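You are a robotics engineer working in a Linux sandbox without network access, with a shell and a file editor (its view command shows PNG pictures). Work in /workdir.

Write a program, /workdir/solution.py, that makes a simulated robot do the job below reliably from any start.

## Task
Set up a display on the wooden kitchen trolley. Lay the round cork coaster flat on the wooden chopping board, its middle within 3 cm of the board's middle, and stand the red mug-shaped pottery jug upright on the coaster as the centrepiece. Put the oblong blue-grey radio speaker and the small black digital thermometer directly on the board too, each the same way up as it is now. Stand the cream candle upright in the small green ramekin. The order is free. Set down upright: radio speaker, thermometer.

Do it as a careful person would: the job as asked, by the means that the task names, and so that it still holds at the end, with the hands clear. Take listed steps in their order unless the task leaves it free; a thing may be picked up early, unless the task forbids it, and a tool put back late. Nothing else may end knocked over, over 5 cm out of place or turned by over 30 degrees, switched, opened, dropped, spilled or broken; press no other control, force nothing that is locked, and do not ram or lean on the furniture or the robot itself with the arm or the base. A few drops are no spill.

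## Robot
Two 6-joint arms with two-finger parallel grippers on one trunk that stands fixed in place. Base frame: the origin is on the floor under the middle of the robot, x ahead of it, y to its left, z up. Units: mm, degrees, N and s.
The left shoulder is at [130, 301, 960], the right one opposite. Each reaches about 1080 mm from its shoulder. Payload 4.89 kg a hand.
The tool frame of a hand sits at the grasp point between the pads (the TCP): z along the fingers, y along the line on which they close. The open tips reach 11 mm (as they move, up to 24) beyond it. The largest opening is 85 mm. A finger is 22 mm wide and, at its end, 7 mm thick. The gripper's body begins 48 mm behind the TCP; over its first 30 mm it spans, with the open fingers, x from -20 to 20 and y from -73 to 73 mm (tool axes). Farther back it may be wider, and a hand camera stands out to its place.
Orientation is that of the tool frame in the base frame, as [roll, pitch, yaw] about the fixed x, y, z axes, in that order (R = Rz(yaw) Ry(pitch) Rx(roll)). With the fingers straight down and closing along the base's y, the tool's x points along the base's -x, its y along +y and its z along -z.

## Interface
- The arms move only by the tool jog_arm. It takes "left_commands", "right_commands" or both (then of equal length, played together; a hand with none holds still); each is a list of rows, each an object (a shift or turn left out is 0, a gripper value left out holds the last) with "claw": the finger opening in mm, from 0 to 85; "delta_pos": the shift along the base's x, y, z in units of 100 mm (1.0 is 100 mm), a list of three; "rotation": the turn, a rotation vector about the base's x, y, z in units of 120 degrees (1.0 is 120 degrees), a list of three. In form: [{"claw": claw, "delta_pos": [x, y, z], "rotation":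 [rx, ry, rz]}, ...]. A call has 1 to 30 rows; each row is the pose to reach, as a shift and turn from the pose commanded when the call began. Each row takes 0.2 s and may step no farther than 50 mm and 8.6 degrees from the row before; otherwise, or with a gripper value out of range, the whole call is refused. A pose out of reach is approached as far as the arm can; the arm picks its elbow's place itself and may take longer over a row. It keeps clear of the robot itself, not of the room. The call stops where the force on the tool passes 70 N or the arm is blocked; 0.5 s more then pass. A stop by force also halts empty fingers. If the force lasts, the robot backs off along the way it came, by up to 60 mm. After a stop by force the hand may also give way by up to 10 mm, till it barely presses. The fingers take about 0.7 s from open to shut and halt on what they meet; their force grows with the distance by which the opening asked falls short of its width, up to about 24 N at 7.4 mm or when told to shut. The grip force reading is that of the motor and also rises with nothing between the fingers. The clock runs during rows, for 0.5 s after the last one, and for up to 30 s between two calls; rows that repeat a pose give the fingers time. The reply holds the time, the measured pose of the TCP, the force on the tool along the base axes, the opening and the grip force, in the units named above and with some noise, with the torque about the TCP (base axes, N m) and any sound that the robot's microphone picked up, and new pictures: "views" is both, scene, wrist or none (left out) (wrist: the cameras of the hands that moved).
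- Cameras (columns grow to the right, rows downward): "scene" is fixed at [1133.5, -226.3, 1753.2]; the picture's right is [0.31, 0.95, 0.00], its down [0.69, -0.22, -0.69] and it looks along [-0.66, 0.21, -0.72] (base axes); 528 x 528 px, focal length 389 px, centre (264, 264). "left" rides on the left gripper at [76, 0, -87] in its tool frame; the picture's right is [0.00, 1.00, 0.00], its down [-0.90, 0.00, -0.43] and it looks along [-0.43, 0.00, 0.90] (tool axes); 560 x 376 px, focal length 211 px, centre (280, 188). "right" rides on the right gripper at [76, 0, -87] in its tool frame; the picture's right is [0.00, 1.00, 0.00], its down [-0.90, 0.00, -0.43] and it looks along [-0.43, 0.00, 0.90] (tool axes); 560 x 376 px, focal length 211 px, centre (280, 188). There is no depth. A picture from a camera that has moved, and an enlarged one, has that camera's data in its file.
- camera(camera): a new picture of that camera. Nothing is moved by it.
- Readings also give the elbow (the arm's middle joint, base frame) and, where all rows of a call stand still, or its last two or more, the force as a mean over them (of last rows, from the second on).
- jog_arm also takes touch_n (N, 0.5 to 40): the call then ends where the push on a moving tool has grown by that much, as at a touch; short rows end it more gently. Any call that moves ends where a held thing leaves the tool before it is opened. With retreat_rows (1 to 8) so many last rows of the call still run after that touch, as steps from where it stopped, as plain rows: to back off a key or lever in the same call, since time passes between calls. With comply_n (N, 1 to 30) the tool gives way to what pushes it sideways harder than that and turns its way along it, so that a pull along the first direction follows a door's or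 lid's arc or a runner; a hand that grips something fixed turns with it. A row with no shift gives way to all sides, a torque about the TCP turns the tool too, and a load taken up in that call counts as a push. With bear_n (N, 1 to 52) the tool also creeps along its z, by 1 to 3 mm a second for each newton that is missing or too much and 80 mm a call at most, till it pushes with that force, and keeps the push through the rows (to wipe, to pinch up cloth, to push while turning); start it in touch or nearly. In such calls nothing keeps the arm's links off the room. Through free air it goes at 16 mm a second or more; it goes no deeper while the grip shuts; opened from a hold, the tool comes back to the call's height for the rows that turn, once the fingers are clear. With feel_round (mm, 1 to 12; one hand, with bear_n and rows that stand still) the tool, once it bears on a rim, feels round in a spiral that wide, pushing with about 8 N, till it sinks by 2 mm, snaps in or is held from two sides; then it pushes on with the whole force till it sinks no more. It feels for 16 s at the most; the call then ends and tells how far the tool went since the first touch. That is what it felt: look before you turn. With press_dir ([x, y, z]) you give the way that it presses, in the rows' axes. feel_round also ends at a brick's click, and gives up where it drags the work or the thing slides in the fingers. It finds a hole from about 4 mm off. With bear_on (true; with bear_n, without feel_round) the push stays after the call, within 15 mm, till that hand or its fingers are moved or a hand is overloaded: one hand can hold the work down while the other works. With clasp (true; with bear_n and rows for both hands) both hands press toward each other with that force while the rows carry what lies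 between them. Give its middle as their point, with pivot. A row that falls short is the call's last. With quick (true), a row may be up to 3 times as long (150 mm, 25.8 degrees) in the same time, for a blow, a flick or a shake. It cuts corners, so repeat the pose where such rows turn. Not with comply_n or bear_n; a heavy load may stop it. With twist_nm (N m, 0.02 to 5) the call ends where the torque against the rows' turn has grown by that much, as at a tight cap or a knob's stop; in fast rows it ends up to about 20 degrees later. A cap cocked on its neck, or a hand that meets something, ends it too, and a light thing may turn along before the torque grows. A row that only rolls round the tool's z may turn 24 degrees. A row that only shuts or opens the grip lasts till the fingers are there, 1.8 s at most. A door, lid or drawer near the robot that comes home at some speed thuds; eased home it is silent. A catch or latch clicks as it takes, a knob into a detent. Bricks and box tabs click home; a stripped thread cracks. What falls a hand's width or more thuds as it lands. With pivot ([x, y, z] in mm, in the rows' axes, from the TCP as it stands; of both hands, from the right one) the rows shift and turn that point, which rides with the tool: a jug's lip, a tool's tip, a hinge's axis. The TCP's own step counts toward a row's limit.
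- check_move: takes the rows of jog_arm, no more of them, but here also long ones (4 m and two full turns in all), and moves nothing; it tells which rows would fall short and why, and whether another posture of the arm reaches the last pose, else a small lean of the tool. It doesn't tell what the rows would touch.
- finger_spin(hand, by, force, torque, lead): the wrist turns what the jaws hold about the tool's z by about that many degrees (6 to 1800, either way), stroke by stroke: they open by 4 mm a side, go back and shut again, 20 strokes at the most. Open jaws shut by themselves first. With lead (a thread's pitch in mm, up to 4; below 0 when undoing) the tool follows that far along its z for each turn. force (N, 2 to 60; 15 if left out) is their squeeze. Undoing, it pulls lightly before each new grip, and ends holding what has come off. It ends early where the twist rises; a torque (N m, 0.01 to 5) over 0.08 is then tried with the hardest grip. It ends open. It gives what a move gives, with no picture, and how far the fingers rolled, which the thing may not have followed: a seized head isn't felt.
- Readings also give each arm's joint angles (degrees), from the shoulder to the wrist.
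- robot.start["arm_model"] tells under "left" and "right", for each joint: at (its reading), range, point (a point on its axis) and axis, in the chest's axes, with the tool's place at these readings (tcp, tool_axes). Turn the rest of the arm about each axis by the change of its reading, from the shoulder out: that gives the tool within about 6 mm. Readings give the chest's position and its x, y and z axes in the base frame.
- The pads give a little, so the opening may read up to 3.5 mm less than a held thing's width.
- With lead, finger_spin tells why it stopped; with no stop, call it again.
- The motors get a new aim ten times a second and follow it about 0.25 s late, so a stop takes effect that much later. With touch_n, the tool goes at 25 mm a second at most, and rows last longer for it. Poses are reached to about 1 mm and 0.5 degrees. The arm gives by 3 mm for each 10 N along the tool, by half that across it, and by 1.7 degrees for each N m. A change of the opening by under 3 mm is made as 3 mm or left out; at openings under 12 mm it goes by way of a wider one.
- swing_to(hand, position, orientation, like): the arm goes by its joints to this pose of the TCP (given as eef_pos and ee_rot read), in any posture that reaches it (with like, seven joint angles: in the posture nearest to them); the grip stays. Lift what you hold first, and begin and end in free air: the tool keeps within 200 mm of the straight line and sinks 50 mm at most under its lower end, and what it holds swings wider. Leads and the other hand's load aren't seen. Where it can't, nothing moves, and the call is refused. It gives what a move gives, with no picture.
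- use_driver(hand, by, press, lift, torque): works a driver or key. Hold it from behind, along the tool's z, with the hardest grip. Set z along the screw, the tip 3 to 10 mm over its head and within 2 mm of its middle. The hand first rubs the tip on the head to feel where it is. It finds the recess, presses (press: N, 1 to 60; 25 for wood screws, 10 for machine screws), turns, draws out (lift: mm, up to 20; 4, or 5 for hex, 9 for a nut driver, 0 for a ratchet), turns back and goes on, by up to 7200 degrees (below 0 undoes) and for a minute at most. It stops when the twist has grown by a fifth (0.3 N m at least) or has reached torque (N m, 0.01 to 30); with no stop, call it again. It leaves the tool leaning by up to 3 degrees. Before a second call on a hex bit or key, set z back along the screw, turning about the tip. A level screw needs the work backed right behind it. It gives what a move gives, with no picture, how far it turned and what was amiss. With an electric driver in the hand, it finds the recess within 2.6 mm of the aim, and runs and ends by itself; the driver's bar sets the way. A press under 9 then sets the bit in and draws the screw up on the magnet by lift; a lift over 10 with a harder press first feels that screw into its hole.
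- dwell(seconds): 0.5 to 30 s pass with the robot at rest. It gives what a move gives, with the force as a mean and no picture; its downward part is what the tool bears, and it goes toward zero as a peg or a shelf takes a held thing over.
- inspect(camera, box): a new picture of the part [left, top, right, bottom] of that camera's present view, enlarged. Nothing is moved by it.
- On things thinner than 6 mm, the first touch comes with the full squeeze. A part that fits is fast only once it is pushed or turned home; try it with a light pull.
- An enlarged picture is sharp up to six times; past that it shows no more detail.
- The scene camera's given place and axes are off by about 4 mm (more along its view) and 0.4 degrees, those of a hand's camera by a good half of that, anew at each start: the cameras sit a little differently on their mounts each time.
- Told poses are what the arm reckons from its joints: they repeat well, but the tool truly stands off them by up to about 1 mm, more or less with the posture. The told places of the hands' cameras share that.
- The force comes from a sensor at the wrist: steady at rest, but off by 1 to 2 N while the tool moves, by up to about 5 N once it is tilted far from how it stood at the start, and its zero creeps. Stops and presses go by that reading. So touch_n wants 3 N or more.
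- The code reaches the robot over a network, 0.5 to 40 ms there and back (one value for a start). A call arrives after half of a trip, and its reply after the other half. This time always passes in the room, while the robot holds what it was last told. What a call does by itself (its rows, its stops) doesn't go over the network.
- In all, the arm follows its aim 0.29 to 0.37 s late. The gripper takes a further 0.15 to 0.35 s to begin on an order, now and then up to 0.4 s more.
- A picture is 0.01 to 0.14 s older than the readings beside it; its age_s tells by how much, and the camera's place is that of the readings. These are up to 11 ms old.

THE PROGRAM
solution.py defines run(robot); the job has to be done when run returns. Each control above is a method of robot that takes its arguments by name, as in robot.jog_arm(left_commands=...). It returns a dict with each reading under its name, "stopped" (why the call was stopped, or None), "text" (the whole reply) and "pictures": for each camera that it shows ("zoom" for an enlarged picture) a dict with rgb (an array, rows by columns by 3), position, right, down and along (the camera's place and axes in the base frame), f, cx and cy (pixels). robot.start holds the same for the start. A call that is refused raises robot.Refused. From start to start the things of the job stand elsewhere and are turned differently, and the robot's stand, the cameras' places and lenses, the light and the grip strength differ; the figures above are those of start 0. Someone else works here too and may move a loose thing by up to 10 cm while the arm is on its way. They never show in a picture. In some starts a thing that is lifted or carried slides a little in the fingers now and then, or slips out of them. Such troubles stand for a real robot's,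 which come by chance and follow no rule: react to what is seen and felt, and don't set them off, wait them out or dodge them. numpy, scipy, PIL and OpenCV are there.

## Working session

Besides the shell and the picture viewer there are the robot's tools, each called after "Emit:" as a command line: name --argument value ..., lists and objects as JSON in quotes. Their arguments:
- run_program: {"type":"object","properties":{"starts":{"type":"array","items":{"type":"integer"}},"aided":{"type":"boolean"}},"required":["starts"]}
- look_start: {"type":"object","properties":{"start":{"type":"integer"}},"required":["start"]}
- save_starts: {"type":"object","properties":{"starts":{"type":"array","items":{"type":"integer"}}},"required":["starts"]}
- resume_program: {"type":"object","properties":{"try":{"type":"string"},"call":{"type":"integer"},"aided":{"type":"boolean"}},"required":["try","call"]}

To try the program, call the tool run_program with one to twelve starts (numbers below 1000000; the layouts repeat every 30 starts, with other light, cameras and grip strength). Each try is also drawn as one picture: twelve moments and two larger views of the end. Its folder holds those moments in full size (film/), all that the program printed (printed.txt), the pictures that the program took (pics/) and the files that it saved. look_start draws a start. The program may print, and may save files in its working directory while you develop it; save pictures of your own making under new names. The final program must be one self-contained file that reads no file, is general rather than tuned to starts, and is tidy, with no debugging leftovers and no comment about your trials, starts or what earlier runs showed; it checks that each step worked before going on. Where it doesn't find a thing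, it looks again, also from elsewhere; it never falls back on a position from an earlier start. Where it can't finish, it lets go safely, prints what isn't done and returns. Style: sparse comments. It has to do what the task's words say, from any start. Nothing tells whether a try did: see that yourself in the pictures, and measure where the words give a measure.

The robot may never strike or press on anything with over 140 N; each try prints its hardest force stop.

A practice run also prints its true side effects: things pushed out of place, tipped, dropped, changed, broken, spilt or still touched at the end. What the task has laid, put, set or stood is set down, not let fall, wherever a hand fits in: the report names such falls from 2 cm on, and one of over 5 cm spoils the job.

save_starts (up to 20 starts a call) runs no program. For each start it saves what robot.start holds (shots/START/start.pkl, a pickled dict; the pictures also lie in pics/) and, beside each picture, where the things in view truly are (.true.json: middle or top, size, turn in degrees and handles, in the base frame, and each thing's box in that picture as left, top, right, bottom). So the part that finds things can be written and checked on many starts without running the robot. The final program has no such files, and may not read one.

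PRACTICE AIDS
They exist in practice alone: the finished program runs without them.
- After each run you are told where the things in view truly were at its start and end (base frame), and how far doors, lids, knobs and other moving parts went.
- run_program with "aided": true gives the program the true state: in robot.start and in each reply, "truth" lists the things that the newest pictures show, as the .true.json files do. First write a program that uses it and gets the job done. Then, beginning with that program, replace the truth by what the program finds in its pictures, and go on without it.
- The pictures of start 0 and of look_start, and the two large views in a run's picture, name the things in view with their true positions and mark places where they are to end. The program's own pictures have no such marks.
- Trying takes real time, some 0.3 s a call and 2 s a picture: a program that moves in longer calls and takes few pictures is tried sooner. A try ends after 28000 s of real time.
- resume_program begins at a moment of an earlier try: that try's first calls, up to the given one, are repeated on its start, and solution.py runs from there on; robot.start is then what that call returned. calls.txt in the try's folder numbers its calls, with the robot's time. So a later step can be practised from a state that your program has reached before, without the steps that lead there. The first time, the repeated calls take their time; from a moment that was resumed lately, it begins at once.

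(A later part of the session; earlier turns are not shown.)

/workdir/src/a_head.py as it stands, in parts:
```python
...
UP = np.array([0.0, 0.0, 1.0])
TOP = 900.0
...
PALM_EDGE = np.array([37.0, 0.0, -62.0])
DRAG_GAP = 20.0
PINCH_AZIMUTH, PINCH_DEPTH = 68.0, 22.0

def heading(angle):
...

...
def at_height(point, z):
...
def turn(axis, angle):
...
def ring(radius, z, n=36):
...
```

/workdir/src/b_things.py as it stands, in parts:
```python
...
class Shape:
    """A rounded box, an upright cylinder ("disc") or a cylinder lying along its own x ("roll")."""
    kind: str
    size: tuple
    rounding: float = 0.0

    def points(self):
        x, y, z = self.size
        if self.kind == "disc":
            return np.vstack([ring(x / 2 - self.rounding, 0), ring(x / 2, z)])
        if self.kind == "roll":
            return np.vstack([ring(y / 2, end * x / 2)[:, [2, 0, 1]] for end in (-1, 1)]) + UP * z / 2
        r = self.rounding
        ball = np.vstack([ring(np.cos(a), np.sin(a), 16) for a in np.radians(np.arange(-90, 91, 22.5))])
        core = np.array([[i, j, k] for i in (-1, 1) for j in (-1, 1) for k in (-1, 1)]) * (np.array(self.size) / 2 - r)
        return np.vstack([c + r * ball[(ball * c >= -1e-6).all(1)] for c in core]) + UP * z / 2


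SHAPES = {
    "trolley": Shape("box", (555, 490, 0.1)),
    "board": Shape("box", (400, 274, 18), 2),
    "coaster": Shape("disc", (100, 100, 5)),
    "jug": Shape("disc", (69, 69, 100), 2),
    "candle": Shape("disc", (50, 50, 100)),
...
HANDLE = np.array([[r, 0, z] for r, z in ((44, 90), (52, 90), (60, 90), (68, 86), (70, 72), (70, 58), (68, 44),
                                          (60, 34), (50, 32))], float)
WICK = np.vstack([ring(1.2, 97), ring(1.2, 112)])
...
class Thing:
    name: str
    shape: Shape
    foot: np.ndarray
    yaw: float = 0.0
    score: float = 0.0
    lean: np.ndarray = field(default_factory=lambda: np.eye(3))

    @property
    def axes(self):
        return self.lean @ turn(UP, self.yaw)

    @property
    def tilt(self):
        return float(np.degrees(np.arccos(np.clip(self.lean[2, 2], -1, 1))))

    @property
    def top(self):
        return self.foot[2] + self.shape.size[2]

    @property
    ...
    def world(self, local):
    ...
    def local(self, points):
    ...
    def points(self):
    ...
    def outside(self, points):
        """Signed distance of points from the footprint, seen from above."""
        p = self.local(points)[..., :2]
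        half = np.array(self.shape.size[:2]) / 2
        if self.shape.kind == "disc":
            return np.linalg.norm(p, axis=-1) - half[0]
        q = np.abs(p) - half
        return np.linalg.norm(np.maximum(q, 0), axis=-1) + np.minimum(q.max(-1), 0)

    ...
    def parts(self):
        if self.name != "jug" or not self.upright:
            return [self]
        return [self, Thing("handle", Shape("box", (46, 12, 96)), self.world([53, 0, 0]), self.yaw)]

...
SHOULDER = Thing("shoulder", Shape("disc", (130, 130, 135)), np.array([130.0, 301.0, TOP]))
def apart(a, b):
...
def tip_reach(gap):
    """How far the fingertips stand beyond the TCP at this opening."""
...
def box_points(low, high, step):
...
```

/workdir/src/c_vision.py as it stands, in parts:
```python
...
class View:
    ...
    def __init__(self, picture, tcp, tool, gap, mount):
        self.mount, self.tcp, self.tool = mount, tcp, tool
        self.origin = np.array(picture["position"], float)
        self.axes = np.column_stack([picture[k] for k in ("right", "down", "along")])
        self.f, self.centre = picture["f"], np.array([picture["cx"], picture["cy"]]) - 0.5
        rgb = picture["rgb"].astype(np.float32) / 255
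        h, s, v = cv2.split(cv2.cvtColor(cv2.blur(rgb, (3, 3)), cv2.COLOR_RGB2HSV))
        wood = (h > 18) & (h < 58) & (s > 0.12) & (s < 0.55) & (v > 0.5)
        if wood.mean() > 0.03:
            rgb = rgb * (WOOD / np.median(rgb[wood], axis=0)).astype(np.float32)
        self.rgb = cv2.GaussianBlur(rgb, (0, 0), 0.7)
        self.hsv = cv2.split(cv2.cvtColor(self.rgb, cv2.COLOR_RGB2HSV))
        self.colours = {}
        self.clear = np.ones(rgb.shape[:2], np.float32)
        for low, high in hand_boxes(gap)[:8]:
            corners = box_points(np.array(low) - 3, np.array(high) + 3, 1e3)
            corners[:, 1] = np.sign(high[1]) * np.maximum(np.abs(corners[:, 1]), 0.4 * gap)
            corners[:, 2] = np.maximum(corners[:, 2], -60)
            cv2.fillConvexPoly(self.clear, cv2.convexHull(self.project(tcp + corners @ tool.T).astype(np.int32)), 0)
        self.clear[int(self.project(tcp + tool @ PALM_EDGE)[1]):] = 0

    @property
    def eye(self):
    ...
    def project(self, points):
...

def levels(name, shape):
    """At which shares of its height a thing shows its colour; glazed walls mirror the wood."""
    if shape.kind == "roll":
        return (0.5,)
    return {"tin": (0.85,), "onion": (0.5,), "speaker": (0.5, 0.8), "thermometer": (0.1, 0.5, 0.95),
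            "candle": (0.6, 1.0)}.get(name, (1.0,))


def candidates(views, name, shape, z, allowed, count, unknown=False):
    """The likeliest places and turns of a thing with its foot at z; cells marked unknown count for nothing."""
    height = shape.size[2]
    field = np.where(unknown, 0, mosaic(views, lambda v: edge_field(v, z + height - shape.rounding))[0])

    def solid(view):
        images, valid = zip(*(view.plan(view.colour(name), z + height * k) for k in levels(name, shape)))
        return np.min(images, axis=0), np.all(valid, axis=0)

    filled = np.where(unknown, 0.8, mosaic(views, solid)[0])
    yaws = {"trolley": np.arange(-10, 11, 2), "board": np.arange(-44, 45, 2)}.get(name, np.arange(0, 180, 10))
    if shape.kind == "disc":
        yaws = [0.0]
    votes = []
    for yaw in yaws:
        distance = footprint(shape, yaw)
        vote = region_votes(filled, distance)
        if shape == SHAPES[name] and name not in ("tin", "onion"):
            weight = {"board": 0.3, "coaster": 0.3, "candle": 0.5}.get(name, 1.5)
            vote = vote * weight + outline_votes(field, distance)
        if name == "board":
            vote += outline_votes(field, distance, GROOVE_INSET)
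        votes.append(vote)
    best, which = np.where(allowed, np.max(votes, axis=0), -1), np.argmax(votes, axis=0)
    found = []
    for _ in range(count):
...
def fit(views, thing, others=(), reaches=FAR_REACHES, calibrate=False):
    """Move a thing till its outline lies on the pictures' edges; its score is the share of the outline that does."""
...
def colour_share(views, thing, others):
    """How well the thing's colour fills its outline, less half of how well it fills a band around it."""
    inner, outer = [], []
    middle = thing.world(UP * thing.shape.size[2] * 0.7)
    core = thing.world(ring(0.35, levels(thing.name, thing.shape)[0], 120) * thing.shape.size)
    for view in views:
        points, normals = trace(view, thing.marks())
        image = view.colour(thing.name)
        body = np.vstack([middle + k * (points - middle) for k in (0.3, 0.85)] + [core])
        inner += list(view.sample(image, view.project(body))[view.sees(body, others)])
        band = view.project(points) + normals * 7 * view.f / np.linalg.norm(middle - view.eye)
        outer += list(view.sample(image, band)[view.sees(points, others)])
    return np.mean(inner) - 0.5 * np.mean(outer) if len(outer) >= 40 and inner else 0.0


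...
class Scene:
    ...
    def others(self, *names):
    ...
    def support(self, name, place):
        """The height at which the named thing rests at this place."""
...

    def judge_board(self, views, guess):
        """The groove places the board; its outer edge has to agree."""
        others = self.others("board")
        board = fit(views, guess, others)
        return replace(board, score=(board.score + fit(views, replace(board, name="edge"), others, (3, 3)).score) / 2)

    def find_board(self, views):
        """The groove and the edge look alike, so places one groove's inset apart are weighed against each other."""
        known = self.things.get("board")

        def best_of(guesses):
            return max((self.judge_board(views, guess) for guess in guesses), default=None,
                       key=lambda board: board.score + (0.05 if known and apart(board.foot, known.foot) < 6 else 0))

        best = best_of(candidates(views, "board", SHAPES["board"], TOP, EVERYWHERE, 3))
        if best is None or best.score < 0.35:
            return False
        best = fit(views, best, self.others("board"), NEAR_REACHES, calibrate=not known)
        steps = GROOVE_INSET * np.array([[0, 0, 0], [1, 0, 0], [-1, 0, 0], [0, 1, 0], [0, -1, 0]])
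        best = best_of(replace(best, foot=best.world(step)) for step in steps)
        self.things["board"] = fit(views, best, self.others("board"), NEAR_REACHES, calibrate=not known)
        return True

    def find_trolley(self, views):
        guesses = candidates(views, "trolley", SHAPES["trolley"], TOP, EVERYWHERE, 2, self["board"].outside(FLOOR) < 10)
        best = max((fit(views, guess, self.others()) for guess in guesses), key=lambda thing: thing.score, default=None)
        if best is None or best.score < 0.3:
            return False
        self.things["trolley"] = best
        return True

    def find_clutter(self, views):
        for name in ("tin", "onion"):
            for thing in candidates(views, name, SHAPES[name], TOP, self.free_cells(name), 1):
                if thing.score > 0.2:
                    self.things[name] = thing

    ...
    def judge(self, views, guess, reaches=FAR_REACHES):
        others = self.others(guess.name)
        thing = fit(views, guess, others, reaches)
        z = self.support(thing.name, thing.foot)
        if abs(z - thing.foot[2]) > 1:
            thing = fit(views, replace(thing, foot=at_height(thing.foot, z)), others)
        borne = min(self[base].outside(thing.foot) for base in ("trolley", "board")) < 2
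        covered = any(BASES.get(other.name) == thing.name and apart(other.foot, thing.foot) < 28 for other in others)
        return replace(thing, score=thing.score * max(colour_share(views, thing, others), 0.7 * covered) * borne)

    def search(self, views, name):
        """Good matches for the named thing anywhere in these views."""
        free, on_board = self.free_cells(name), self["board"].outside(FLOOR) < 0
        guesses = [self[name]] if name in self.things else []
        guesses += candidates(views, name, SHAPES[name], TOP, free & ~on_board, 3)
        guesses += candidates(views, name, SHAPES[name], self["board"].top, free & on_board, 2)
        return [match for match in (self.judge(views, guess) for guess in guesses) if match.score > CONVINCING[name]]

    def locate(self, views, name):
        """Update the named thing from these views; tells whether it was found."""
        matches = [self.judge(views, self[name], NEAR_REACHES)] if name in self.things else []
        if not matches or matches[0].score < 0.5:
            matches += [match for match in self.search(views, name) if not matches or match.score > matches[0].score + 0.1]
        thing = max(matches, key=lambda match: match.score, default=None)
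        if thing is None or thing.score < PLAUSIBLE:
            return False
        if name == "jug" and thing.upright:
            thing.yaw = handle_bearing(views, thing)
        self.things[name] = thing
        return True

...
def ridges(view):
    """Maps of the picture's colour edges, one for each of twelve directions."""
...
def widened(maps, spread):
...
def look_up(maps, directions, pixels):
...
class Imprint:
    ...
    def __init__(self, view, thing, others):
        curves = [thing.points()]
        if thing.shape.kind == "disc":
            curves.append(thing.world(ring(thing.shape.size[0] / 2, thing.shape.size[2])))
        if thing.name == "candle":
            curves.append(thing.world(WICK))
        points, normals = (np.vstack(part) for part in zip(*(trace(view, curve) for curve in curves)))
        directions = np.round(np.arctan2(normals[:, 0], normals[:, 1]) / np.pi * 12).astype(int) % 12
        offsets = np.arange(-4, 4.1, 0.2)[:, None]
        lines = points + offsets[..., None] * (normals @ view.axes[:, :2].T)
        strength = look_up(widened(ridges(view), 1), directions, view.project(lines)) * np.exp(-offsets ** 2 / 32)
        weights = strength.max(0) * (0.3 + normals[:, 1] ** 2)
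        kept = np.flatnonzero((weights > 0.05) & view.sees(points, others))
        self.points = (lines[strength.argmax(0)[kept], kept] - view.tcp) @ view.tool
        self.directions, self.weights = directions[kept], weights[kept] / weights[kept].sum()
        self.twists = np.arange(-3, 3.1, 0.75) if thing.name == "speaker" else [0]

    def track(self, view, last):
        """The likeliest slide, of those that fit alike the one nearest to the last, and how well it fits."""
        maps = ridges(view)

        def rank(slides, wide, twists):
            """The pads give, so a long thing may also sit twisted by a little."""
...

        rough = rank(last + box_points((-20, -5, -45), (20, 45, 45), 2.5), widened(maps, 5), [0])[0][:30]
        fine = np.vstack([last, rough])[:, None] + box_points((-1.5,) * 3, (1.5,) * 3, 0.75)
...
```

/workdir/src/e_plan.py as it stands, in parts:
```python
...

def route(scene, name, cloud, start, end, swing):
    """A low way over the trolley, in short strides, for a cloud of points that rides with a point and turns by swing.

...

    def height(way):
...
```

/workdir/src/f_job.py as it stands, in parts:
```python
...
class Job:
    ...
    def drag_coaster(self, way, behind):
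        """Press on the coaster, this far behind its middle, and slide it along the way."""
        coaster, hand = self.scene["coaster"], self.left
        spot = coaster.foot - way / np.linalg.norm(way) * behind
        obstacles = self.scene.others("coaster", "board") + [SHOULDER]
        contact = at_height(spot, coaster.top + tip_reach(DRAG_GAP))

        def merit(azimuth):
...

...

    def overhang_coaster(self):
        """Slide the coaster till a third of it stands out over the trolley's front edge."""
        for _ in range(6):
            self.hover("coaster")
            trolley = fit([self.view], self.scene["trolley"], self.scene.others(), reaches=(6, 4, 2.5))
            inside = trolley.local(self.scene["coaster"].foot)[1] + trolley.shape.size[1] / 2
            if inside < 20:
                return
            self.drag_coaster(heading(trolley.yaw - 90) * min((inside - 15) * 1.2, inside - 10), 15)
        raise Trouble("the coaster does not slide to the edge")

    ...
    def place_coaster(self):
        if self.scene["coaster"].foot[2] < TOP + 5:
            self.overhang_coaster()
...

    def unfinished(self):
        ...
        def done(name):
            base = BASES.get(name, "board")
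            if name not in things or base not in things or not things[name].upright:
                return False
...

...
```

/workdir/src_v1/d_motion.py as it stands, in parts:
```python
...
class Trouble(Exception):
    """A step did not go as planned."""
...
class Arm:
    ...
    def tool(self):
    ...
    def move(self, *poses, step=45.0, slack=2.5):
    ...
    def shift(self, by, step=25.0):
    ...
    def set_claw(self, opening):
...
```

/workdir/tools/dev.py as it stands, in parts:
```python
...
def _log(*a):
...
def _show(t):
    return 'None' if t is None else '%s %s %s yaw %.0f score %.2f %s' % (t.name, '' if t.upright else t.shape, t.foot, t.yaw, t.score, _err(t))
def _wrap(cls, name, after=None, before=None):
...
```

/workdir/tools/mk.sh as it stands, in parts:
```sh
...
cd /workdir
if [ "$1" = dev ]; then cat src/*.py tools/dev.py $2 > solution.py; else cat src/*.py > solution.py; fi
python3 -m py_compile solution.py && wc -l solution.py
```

View /workdir/out/a.png

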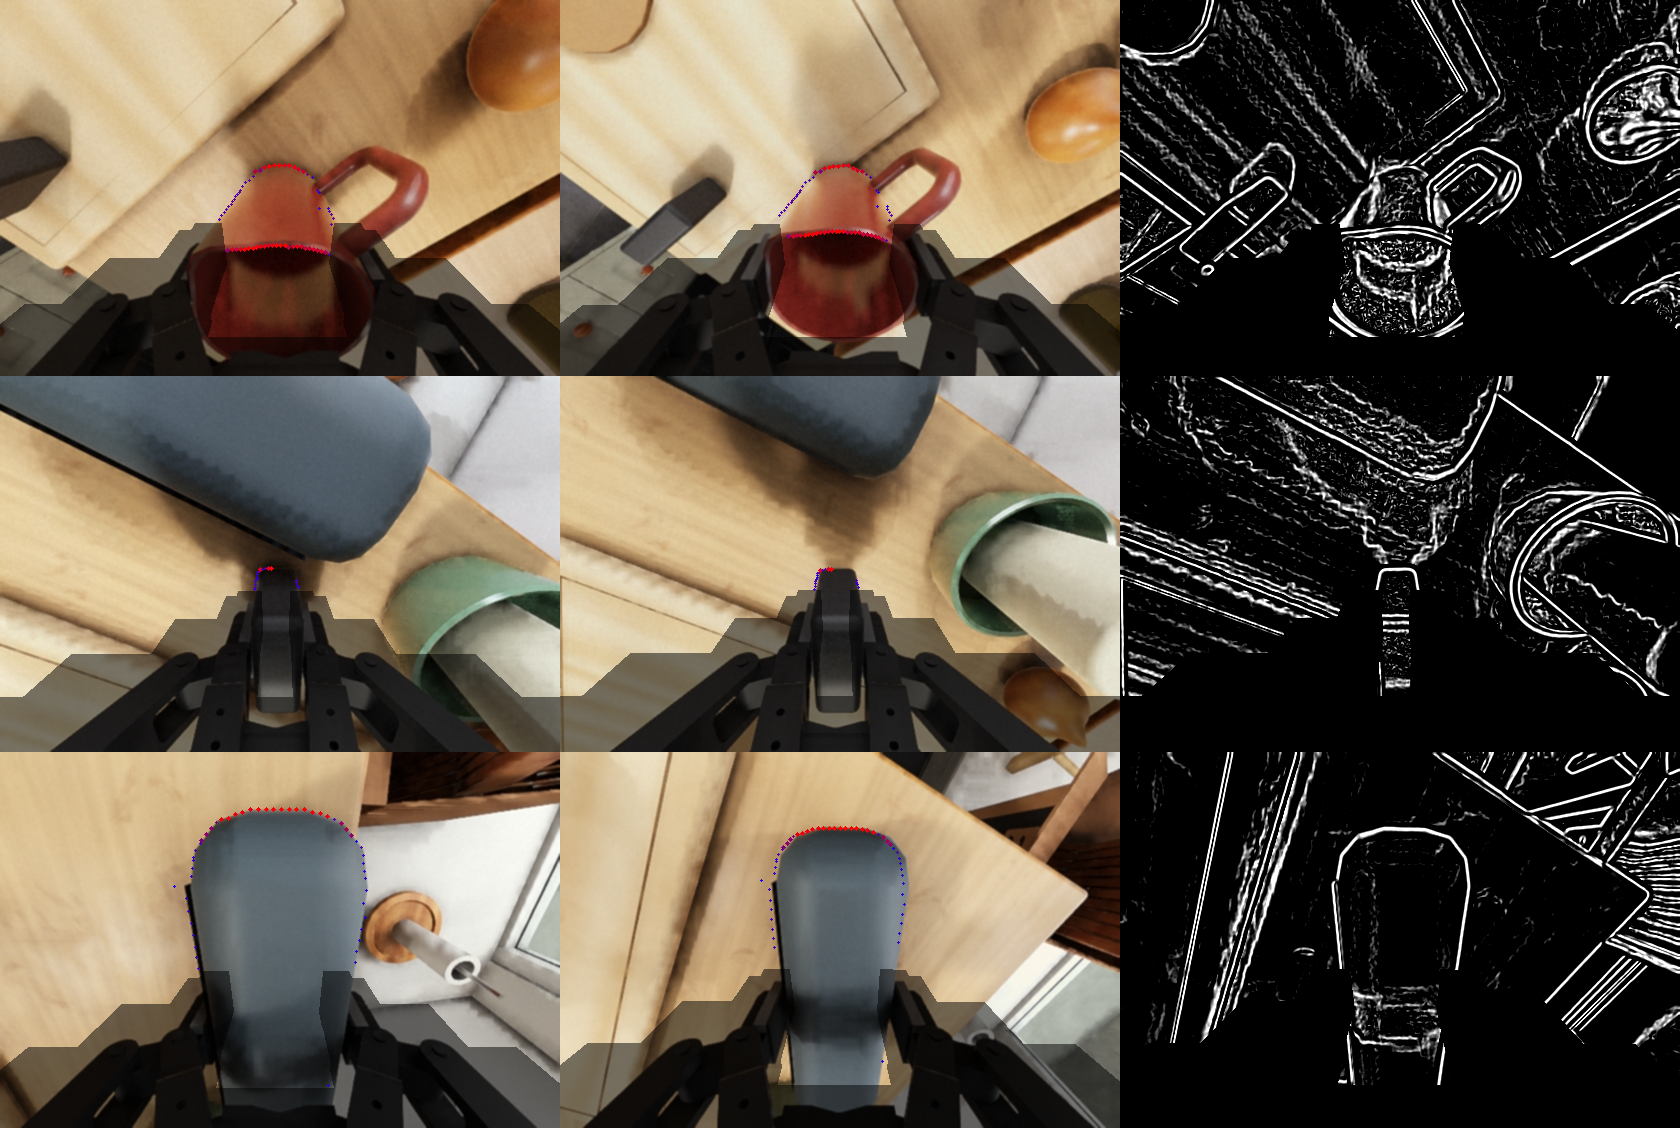

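```bash
cd /workdir && python3 - <<'EOF'
p='src/c_vision.py'; s=open(p).read()
s=s.replace("        self.clear[int(self.project(tcp + tool @ PALM_EDGE)[1]):] = 0\n","")
old=s[s.index("        curves = [thing.points()]"):s.index("        points, normals = (np.vstack(part)")]
s=s.replace(old,'''        curves, maps = [thing.points()], widened(ridges(view), 1)
        if thing.shape.kind == "disc":
            curves.append(thing.world(ring(thing.shape.size[0] / 2, thing.shape.size[2])))
        if thing.name == "jug":
            curves.append(thing.world(np.vstack([HANDLE + p for p in box_points((-3, -5, -3), (3, 5, 3), 10)])))
        if thing.name == "candle":
            curves.append(thing.world(WICK))
            maps[:, int(view.project(view.tcp + view.tool @ PALM_EDGE)[1]):] = 0
''')
s=s.replace("look_up(widened(ridges(view), 1), directions, view.project(lines))","look_up(maps, directions, view.project(lines))")
s=s.replace("widened(maps, 5), [0])[0][:30]","widened(maps, 5), [0])[0][:40]")
open(p,'w').write(s)
EOF
python3 tools/tv.py '' 016_start19:jug:275 017_start41:jug:245;  time python3 tools/tr.py '' all 014 015 016 017
```

```text
016_start19:jug:275 [-3.25 16.5  -1.5 ] 0.7981537919339938
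017_start41:jug:245 [-7.5  16.75 -1.5 ] 0.7397670702986487
014_start5 thermometer [90.0, 56.0, 46.0, 80.0] ref 117 3/16 bad; v171 true [-15.9   13.52] est [ -0.75   8.25 -18.5 ] fit 0.81 err [ 6.59 -7.03] tilt 3
014_start5 speaker [180.0, 55.0, 30.0, 78.0] ref 208 2/16 bad; v272 true [16.13 11.18] est [ 1.75 -1.5   1.75] fit 0.21 err [-16.13 -11.18] tilt 28
014_start5 jug [45.0, 69.0, 72.0, 85.0] ref 299 2/16 bad; v361 true [23.64  1.89] est [-1.   21.5  25.75] fit 0.62 err [-7.1   8.09] tilt 2
015_start3 speaker [180.0, 55.0, 30.0, 78.0] ref 167 1/16 bad; v181 true [-0.06 23.97] est [ 0.   21.   -1.75] fit 0.86 err [ 0.29 -5.5 ] tilt -1
candle episodes 34 bad episodes 0 views 352.0 bad 0.0 minfit 0.52
thermometer episodes 35 bad episodes 1 views 595.0 bad 3.0 minfit 0.66
jug episodes 34 bad episodes 1 views 420.0 bad 2.0 minfit 0.62
speaker episodes 32 bad episodes 2 views 470.0 bad 3.0 minfit 0.21
real	4m15.099s
user	7m38.076s
sys	0m43.722s
```

View /workdir/out/a.png

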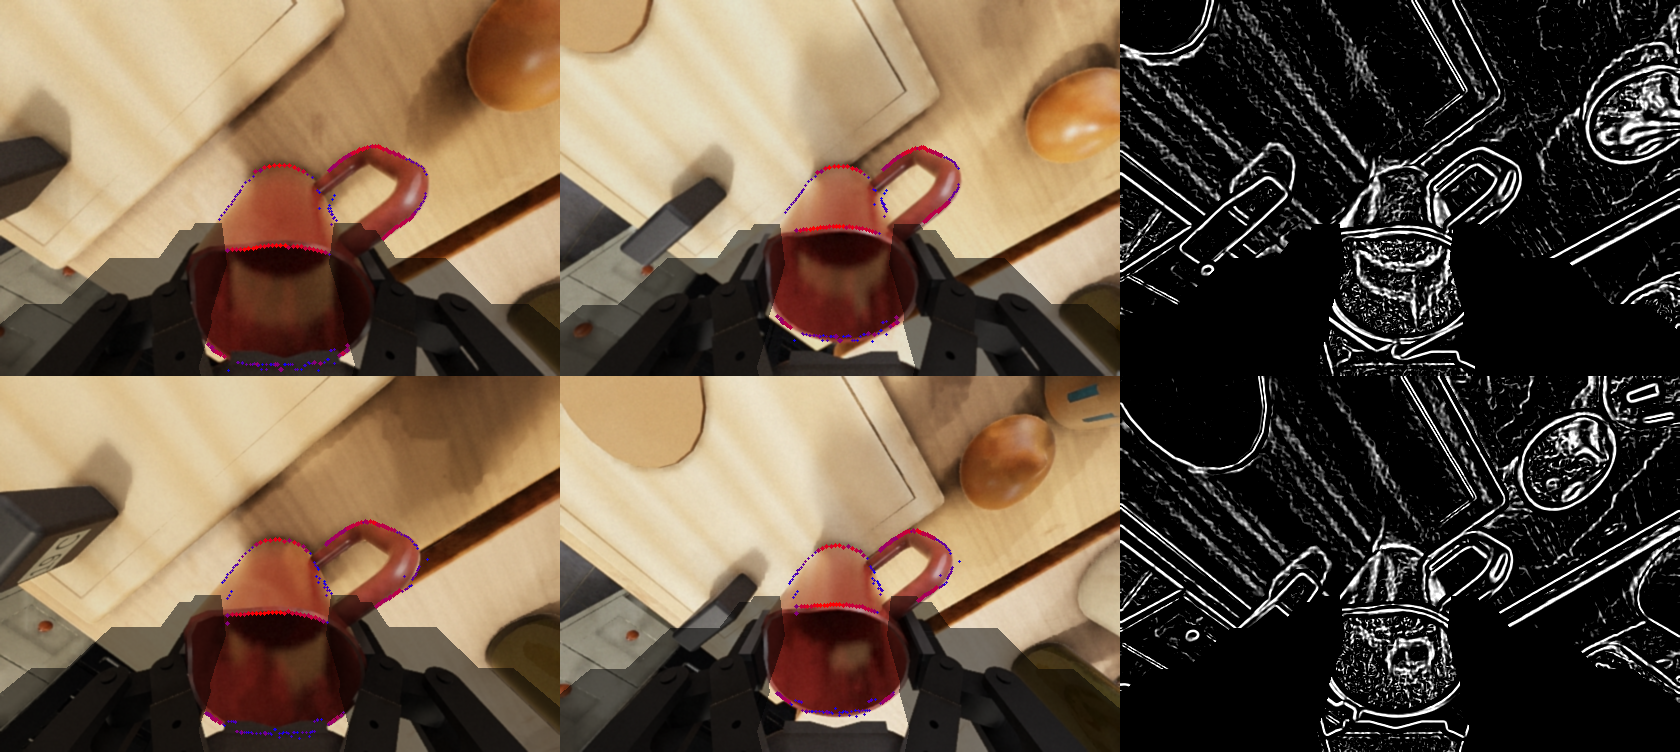

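```bash
cd /workdir; python3 - <<'EOF'
import glob,re,numpy as np
for d in sorted(glob.glob('runs/01[567]*')):
    H={}
    for l in open(d+'/log.txt'):
        m=re.search(r'TRUE (\w+) .* foot \[(\S+),',l)
        if m and m[1] in ('candle','jug','speaker','thermometer','coaster'): H.setdefault(m[1],[]).append(float(m[2])-900)
    print(d[5:],' '.join('%s max %3.0f n>45: %d/%d |'%(k[:4],max(H[k]),sum(h>45 for h in H[k]),len(H[k])) for k in ('candle','thermometer','speaker','jug')))
EOF
grep -A26 "> pinch_coaster" runs/017_start28/log.txt | cut -c1-170
```

```text
015_start1 cand max  60 n>45: 6/13 | ther max  35 n>45: 0/20 | spea max  34 n>45: 0/18 | jug max  39 n>45: 0/16 |
015_start2 cand max  60 n>45: 6/8 | ther max  34 n>45: 0/21 | spea max  34 n>45: 0/14 | jug max  39 n>45: 0/13 |
015_start3 cand max  60 n>45: 5/11 | ther max  35 n>45: 0/20 | spea max  36 n>45: 0/17 | jug max  39 n>45: 0/13 |
015_start4 cand max  60 n>45: 6/11 | ther max  43 n>45: 0/28 | spea max  37 n>45: 0/15 | jug max  37 n>45: 0/15 |
015_start7 cand max  60 n>45: 5/10 | ther max  34 n>45: 0/19 | spea max  38 n>45: 0/16 | jug max  39 n>45: 0/14 |
015_start8 cand max  61 n>45: 6/14 | ther max  35 n>45: 0/19 | spea max  34 n>45: 0/18 | jug max  40 n>45: 0/13 |
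016_start13 cand max  60 n>45: 4/9 | ther max  39 n>45: 0/22 | spea max  34 n>45: 0/18 | jug max  39 n>45: 0/15 |
016_start14 cand max  60 n>45: 5/13 | ther max  34 n>45: 0/21 | spea max  37 n>45: 0/16 | jug max  39 n>45: 0/13 |
016_start15 cand max  60 n>45: 4/9 | ther max  36 n>45: 0/21 | spea max  34 n>45: 0/16 | jug max  36 n>45: 0/15 |
016_start16 cand max  60 n>45: 4/16 | ther max  35 n>45: 0/15 | spea max  39 n>45: 0/16 | jug max  39 n>45: 0/13 |
016_start17 cand max  60 n>45: 5/8 | ther max  34 n>45: 0/19 | spea max  34 n>45: 0/15 | jug max  39 n>45: 0/13 |
016_start18 cand max  60 n>45: 4/8 | ther max  35 n>45: 0/18 | spea max  34 n>45: 0/17 | jug max  39 n>45: 0/17 |
016_start19 cand max  60 n>45: 6/15 | ther max  40 n>45: 0/22 | spea max  34 n>45: 0/15 | jug max  38 n>45: 0/22 |
016_start20 cand max  61 n>45: 4/10 | ther max  35 n>45: 0/20 | spea max  34 n>45: 0/15 | jug max  39 n>45: 0/13 |
016_start21 cand max  60 n>45: 4/13 | ther max  35 n>45: 0/26 | spea max  34 n>45: 0/15 | jug max  39 n>45: 0/13 |
016_start22 cand max  60 n>45: 5/12 | ther max  34 n>45: 0/19 | spea max  34 n>45: 0/17 | jug max  39 n>45: 0/15 |
016_start23 cand max  60 n>45: 4/7 | ther max  35 n>45: 0/19 | spea max  71 n>45: 6/15 | jug max  39 n>45: 0/13 |
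016_start24 cand max  61 n>45: 5/11 | ther max  34 n>45: 0/17 | spea max  34 n>45: 0/20 | jug max  39 n>45: 0/17 |
017_start25 cand max  60 n>45: 5/7 | ther max  34 n>45: 0/17 | spea max  34 n>45: 0/15 | jug max  39 n>45: 0/13 |
017_start26 cand max  60 n>45: 4/12 | ther max  34 n>45: 0/21 | spea max  37 n>45: 0/16 | jug max  39 n>45: 0/15 |
017_start27 cand max  60 n>45: 5/10 | ther max  35 n>45: 0/22 | spea max  35 n>45: 0/18 | jug max  38 n>45: 0/16 |
017_start28 cand max  60 n>45: 4/17 | ther max  34 n>45: 0/15 | spea max  38 n>45: 0/16 | jug max  39 n>45: 0/13 |
017_start29 cand max  60 n>45: 4/10 | ther max  35 n>45: 0/22 | spea max  34 n>45: 0/15 | jug max  39 n>45: 0/13 |
017_start30 cand max  61 n>45: 8/26 | ther max  34 n>45: 0/22 | spea max  39 n>45: 0/16 | jug max  39 n>45: 0/13 |
017_start35 cand max  60 n>45: 5/7 | ther max  66 n>45: 2/19 | spea max  34 n>45: 0/15 | jug max  39 n>45: 0/16 |
017_start36 cand max  60 n>45: 4/9 | ther max  34 n>45: 0/20 | spea max  37 n>45: 0/17 | jug max  39 n>45: 0/13 |
017_start40 cand max  60 n>45: 4/11 | ther max  39 n>45: 0/22 | spea max  41 n>45: 0/16 | jug max  39 n>45: 0/13 |
017_start41 cand max  60 n>45: 4/19 | ther max  35 n>45: 0/16 | spea max  39 n>45: 0/16 | jug max  38 n>45: 0/16 |
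017_start42 cand max  60 n>45: 4/7 | ther max  34 n>45: 0/19 | spea max  39 n>45: 0/16 | jug max  39 n>45: 0/13 |
017_start69 cand max  60 n>45: 4/9 | ther max  40 n>45: 0/20 | spea max  30 n>45: 0/19 | jug max  38 n>45: 0/17 |
 89  152.9 > pinch_coaster
 90  157.5   jog r 19   [763.2, -36.2, 902.9] [90.1, 0.0, 157.9] F [0.8, -1.9, -3.6] T [0.5, -0.25, 0.3] gap 85.0  
 91  159.5   jog r 3  claw=24.0 [763.1, -36.1, 902.8] [90.1, 0.0, 157.9] F [0.9, -2.2, -3.3] T [0.46, -0.23, 0.33] gap 23.4  
 92  161.2   jog r 5   [780.0, 6.1, 902.7] [90.1, 0.0, 157.9] F [1.3, -3.1, -2.6] T [0.35, -0.21, 0.43] gap 23.4  
 93  164.0   jog r 5 {'touch_n': 4.0}  [797.1, 48.1, 903.2] [90.1, 0.0, 157.9] F [1.0, -2.3, -2.9] T [0.42, -0.25, 0.34] gap 23.4  
 94  164.0   picture v094
 94  164.0   LOC1 True coaster  [816.6  96.  900. ] yaw 0 score 0.72 err [1.6 0. ] 
 95  165.8   jog r 3  claw=0.0 [797.2, 48.0, 903.2] [90.1, 0.0, 158.4] F [0.2, -2.9, -3.3] T [0.45, -0.24, 0.28] gap 4.9  
 96  169.6   jog l 16   [499.6, 399.3, 1299.9] [179.9, -0.1, 180.0] F [0.3, -0.8, -0.1] T [0.1, 0.04, -0.02] gap 85.0  
 96  169.6 > lay_coaster
 97  172.9   jog r 13   [801.9, 58.6, 969.1] [118.0, 0.0, 157.9] F [0.7, -1.5, -2.4] T [0.35, -0.13, 0.22] gap 4.9  
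 97  172.9    TRUE coaster [818.0, 101.0, 945.0] yaw -3.0 tilt 28 foot [912.0, 978.0]
 98  177.9   jog r 22   [596.5, 179.9, 982.3] [117.9, 0.0, 157.9] F [1.1, -1.2, -1.8] T [0.29, -0.05, 0.27] gap 4.9  
 98  177.9    TRUE coaster [612.0, 222.0, 958.0] yaw -3.0 tilt 28 foot [926.0, 991.0]
 99  179.9   jog r 7   [542.8, 211.4, 981.7] [117.9, 0.0, 157.9] F [0.8, -1.3, -2.5] T [0.36, -0.11, 0.24] gap 4.9  
 99  179.9    TRUE coaster [559.0, 253.0, 958.0] yaw -3.0 tilt 28 foot [925.0, 990.0]
100  181.5   jog r 4 {'touch_n': 3}  [543.0, 211.3, 966.4] [117.7, 0.1, 157.9] F [0.1, -0.3, -2.1] T [0.25, -0.18, 0.08] gap 4.9 STOP stopped in row 3 (right hand): the f
100  181.5    TRUE coaster [559.0, 254.0, 943.0] yaw -3.0 tilt 27 foot [911.0, 975.0]
101  183.1   jog r 3  claw=36.0 [543.0, 211.3, 966.4] [117.7, 0.1, 157.9] F [0.2, 0.0, -1.9] T [0.22, -0.16, 0.09] gap 36.0  
101  183.1    TRUE coaster [557.0, 250.0, 936.0] yaw -1.0 tilt 18 foot [913.0, 959.0]
102  186.1   jog r 12   [547.3, 222.6, 955.5] [139.9, 0.1, 158.1] F [-0.5, 0.2, -1.0] T [0.05, -0.11, 0.01] gap 36.0  
102  186.1    TRUE coaster [560.0, 258.0, 931.0] yaw -1.0 tilt 13 foot [914.0, 949.0]
103  188.7   jog r 10   [530.5, 181.3, 956.1] [139.9, 0.1, 158.1] F [0.2, -0.2, -1.2] T [0.11, -0.07, 0.08] gap 36.0  
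103  188.7    TRUE coaster [560.0, 256.0, 920.0] yaw 1.0 tilt 0 foot [918.0, 923.0]
104  190.5   jog r 6   [530.7, 181.0, 1055.3] [139.9, 0.1, 158.1] F [-0.5, -0.3, -0.8] T [0.11, -0.1, 0.01] gap 36.0  
105  191.8   jog r 3   [530.6, 181.3, 1075.0] [139.9, 0.1, 158.1] F [-0.4, -0.3, -0.9] T [0.1, -0.11, 0.02] gap 36.0  
106  195.6   jog r 16   [449.5, -399.8, 1200.3] [179.8, 0.1, 179.9] F [-0.3, 0.1, 0.8] T [-0.03, -0.05, 0.04] gap 36.0  
```

```bash
cd /workdir && python3 - <<'EOF'
def sub(p,*pairs):
    s=open(p).read()
    for a,b in pairs:
        assert s.count(a)==1,(p,a,s.count(a)); s=s.replace(a,b)
    open(p,'w').write(s)
sub('src/b_things.py',
('''    """A rounded box, an upright cylinder ("disc") or a cylinder lying along its own x ("roll")."""''','''    """A rounded box or an upright cylinder ("disc")."""'''),
('''        if self.kind == "roll":
            return np.vstack([ring(y / 2, end * x / 2)[:, [2, 0, 1]] for end in (-1, 1)]) + UP * z / 2
''',''),
("        x, y, z = self.size\n","        x, _, z = self.size\n"),
('''    @property
    def upright(self):
        return self.shape == SHAPES[self.name]

''',''),
("        p = self.local(points)[..., :2]\n","        p = ((points - self.foot) @ turn(UP, self.yaw))[..., :2]\n"),
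('''if self.name != "jug" or not self.upright:''','''if self.name != "jug":'''))
sub('src/c_vision.py',
('''def levels(name, shape):
    """At which shares of its height a thing shows its colour; glazed walls mirror the wood."""
    if shape.kind == "roll":
        return (0.5,)
''','''def levels(name):
    """At which shares of its height a thing shows its colour; glazed walls mirror the wood."""
'''),
("def candidates(views, name, shape, z, allowed, count, unknown=False):","def candidates(views, name, z, allowed, count, unknown=False):"),
("    height = shape.size[2]\n    field = np.where","    shape = SHAPES[name]\n    height = shape.size[2]\n    field = np.where"),
("for k in levels(name, shape)))","for k in levels(name)))"),
('''if shape == SHAPES[name] and name not in ("tin", "onion"):''','''if name not in ("tin", "onion"):'''),
("levels(thing.name, thing.shape)[0]","levels(thing.name)[0]"),
('''candidates(views, "board", SHAPES["board"], TOP''','''candidates(views, "board", TOP'''),
('''candidates(views, "trolley", SHAPES["trolley"], TOP''','''candidates(views, "trolley", TOP'''),
("candidates(views, name, SHAPES[name], TOP, self.free_cells","candidates(views, name, TOP, self.free_cells"),
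("candidates(views, name, SHAPES[name], TOP, free","candidates(views, name, TOP, free"),
('''candidates(views, name, SHAPES[name], self["board"]''','''candidates(views, name, self["board"]'''),
('''if name == "jug" and thing.upright:''','''if name == "jug":'''),
('''    def judge_board(self''','''    def rested(self, thing):
        """The thing as it would rest at its place: level, or for the coaster, leaning on the board's edge."""
        board = self["board"]
        level = replace(thing, foot=at_height(thing.foot, self.support(thing.name, thing.foot)), lean=np.eye(3))
        out = board.outside(thing.foot)
        if thing.name != "coaster" or not 0 < out < 47:
            return level
        away = board.outside(thing.foot + np.eye(3)) - out
        tilt = np.arctan2(board.shape.size[2], out + 48)
        return replace(level, foot=level.foot + UP * 50 * np.sin(tilt), lean=turn(np.cross(UP, away), np.degrees(tilt)))

    def judge_board(self'''),
('''        thing = fit(views, guess, others, reaches)
        z = self.support(thing.name, thing.foot)
        if abs(z - thing.foot[2]) > 1:
            thing = fit(views, replace(thing, foot=at_height(thing.foot, z)), others)
''','''        thing = fit(views, self.rested(guess), others, reaches)
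        if abs(self.rested(thing).foot[2] - thing.foot[2]) > 1:
            thing = fit(views, self.rested(thing), others)
'''))
sub('src/e_plan.py',
('''def route(scene''','''def lane(scene, trolley):
    """The shortest free way by which the coaster can slide till a third of it stands out over the front edge."""
    foot, half = scene["coaster"].foot, np.array(trolley.shape.size) / 2
    ends = trolley.world([[x, OVERHANG_INSET - half[1], 0] for x in np.arange(20 - half[0], half[0] - 20, 2)])
    for end in sorted(ends, key=lambda end: apart(end, foot)):
        if all(other.outside(end) > 55 and other.outside(np.linspace(foot, end)).min() > min(52, other.outside(foot) - 2)
               for other in scene.others("coaster")):
            return at_height(end - foot, 0)
    raise Trouble("the coaster has no free way to the trolley's edge")


def route(scene'''))
sub('src/a_head.py',("DRAG_GAP = 20.0\n","DRAG_GAP, OVERHANG_INSET = 20.0, 15.0\n"))
sub('src/f_job.py',
('''        spot = coaster.foot - way / np.linalg.norm(way) * behind
        obstacles = self.scene.others("coaster", "board") + [SHOULDER]
        contact = at_height(spot, coaster.top + tip_reach(DRAG_GAP))
''','''        spot = coaster.foot + coaster.lean @ (UP * coaster.shape.size[2] - way / np.linalg.norm(way) * behind)
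        obstacles = self.scene.others("coaster", "board") + [SHOULDER]
        contact = spot + UP * tip_reach(DRAG_GAP)
'''),
('''        """Slide the coaster till a third of it stands out over the trolley's front edge."""
        for _ in range(6):''','''        for _ in range(8):'''),
('''            inside = trolley.local(self.scene["coaster"].foot)[1] + trolley.shape.size[1] / 2
            if inside < 20:
                return
            self.drag_coaster(heading(trolley.yaw - 90) * min((inside - 15) * 1.2, inside - 10), 15)
''','''            way = lane(self.scene, trolley)
            length = np.linalg.norm(way)
            if length < 8 and way @ heading(trolley.yaw - 90) < 5 and self.scene["coaster"].tilt < 1:
                return
            self.drag_coaster(way * min(1.2, 1 + 5 / length), 15)
'''),
('''if self.scene["coaster"].foot[2] < TOP + 5:''','''if self.scene["board"].outside(self.scene["coaster"].foot) > 0:'''),
(" or not things[name].upright:",":"))
sub('tools/dev.py',("t.name, '' if t.upright else t.shape, t.foot","t.name, 'tilt%.0f' % t.tilt if t.tilt > 1 else '', t.foot"))
EOF
cat > tools/x4.py <<'EOF'
ORDER=("coaster",)
_route=route; _drop={'done':0}
def route(scene,name,cloud,start,end,swing):
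    r=_route(scene,name,cloud,start,end,swing)
    if name=='coaster' and not _drop['done']:
        _drop['done']=1; job=_S['job']; h=job.right; tool=h.tool
        d=np.random.default_rng(int(abs(job.robot.start['left_eef_pos'][0])*10)).uniform(-5,45)
        P=np.vstack([np.linspace(a[0],b[0],20) for a,b in zip(r,r[1:])])
        k=np.argmin(np.abs(scene['board'].outside(P+heading(PINCH_AZIMUTH)*65)-d)); _log('STAGE d',d)
        h.move((P[k],tool),step=20); h.set_claw(30); h.shift(-tool[:,2]*45,step=15)
        raise Trouble('staged drop')
    return r
EOF
tools/mk.sh dev tools/x4.py; grep -n "upright\|SHAPES\[name\], \|roll" src/*.py tools/reg.py | cut -c1-150
```

```text
1340 solution.py
src/a_head.py:1:"""Set up a display on the kitchen trolley: coaster, jug, speaker and thermometer on the board, candle in the ramekin.
src/a_head.py:4:trolley's front edge, where the right hand takes it by its faces. Units: mm, degrees, N.
src/b_things.py:5:    """A rounded box or an upright cylinder ("disc")."""
src/b_things.py:21:    "trolley": Shape("box", (555, 490, 0.1)),
src/c_vision.py:139:    yaws = {"trolley": np.arange(-10, 11, 2), "board": np.arange(-44, 45, 2)}.get(name, np.arange(0, 180, 10))
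src/c_vision.py:258:    return 3.0 * float(np.argmax(votes + np.roll(votes, 1) + np.roll(votes, -1)))
src/c_vision.py:262:    """What is known of the trolley and the things on it."""
src/c_vision.py:271:        return [part for name, thing in self.things.items() if name not in names + ("trolley",) for part in thing.parts()]
src/c_vision.py:314:    def find_trolley(self, views):
src/c_vision.py:315:        guesses = candidates(views, "trolley", TOP, EVERYWHERE, 2, self["board"].outside(FLOOR) < 10)
src/c_vision.py:319:        self.things["trolley"] = best
src/c_vision.py:329:        free = (self["trolley"].outside(FLOOR) < 0) | (self["board"].outside(FLOOR) < 0)
src/c_vision.py:340:        borne = min(self[base].outside(thing.foot) for base in ("trolley", "board")) < 2
src/c_vision.py:367:        if not self.find_board(views) or not ("trolley" in self.things or self.find_trolley(views)):
src/d_motion.py:89:        """Go to a pose with the fingers down, passing above all that stands on the trolley."""
src/e_plan.py:103:        if edge.max() < -3 or (edge.min() > 12 and scene["trolley"].outside(underside(rest)).max() < -3):
src/e_plan.py:132:def lane(scene, trolley):
src/e_plan.py:134:    foot, half = scene["coaster"].foot, np.array(trolley.shape.size) / 2
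src/e_plan.py:135:    ends = trolley.world([[x, OVERHANG_INSET - half[1], 0] for x in np.arange(20 - half[0], half[0] - 20, 2)])
src/e_plan.py:140:    raise Trouble("the coaster has no free way to the trolley's edge")
src/e_plan.py:144:    """A low way over the trolley, in short strides, for a cloud of points that rides with a point and turns by swing.
src/e_plan.py:147:    trolley, obstacles = scene["trolley"], scene.others(name) + [SHOULDER]
src/e_plan.py:148:    half = np.array(trolley.shape.size) * [0.5, 0.5, 0] - [60, 60, 0]
src/e_plan.py:161:    vias = sorted(trolley.world(box_points(-half, half, 55)), key=lambda via: apart(start, via) + apart(via, end))
src/f_job.py:17:        """Look over the whole trolley, from more sides while something is missing."""
src/f_job.py:98:        """Hold the thing upright with its foot at z, however it slides."""
src/f_job.py:109:        """Bring the held thing over its goal, low and upright, looking at it after each stride."""
src/f_job.py:205:            trolley = fit([self.view], self.scene["trolley"], self.scene.others(), reaches=(6, 4, 2.5))
src/f_job.py:206:            way = lane(self.scene, trolley)
src/f_job.py:208:            if length < 8 and way @ heading(trolley.yaw - 90) < 5 and self.scene["coaster"].tilt < 1:
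src/f_job.py:302:            if (tries[name] < 6 and {name, BASES.get(name, "board"), "trolley"} <= set(self.scene.things)
```

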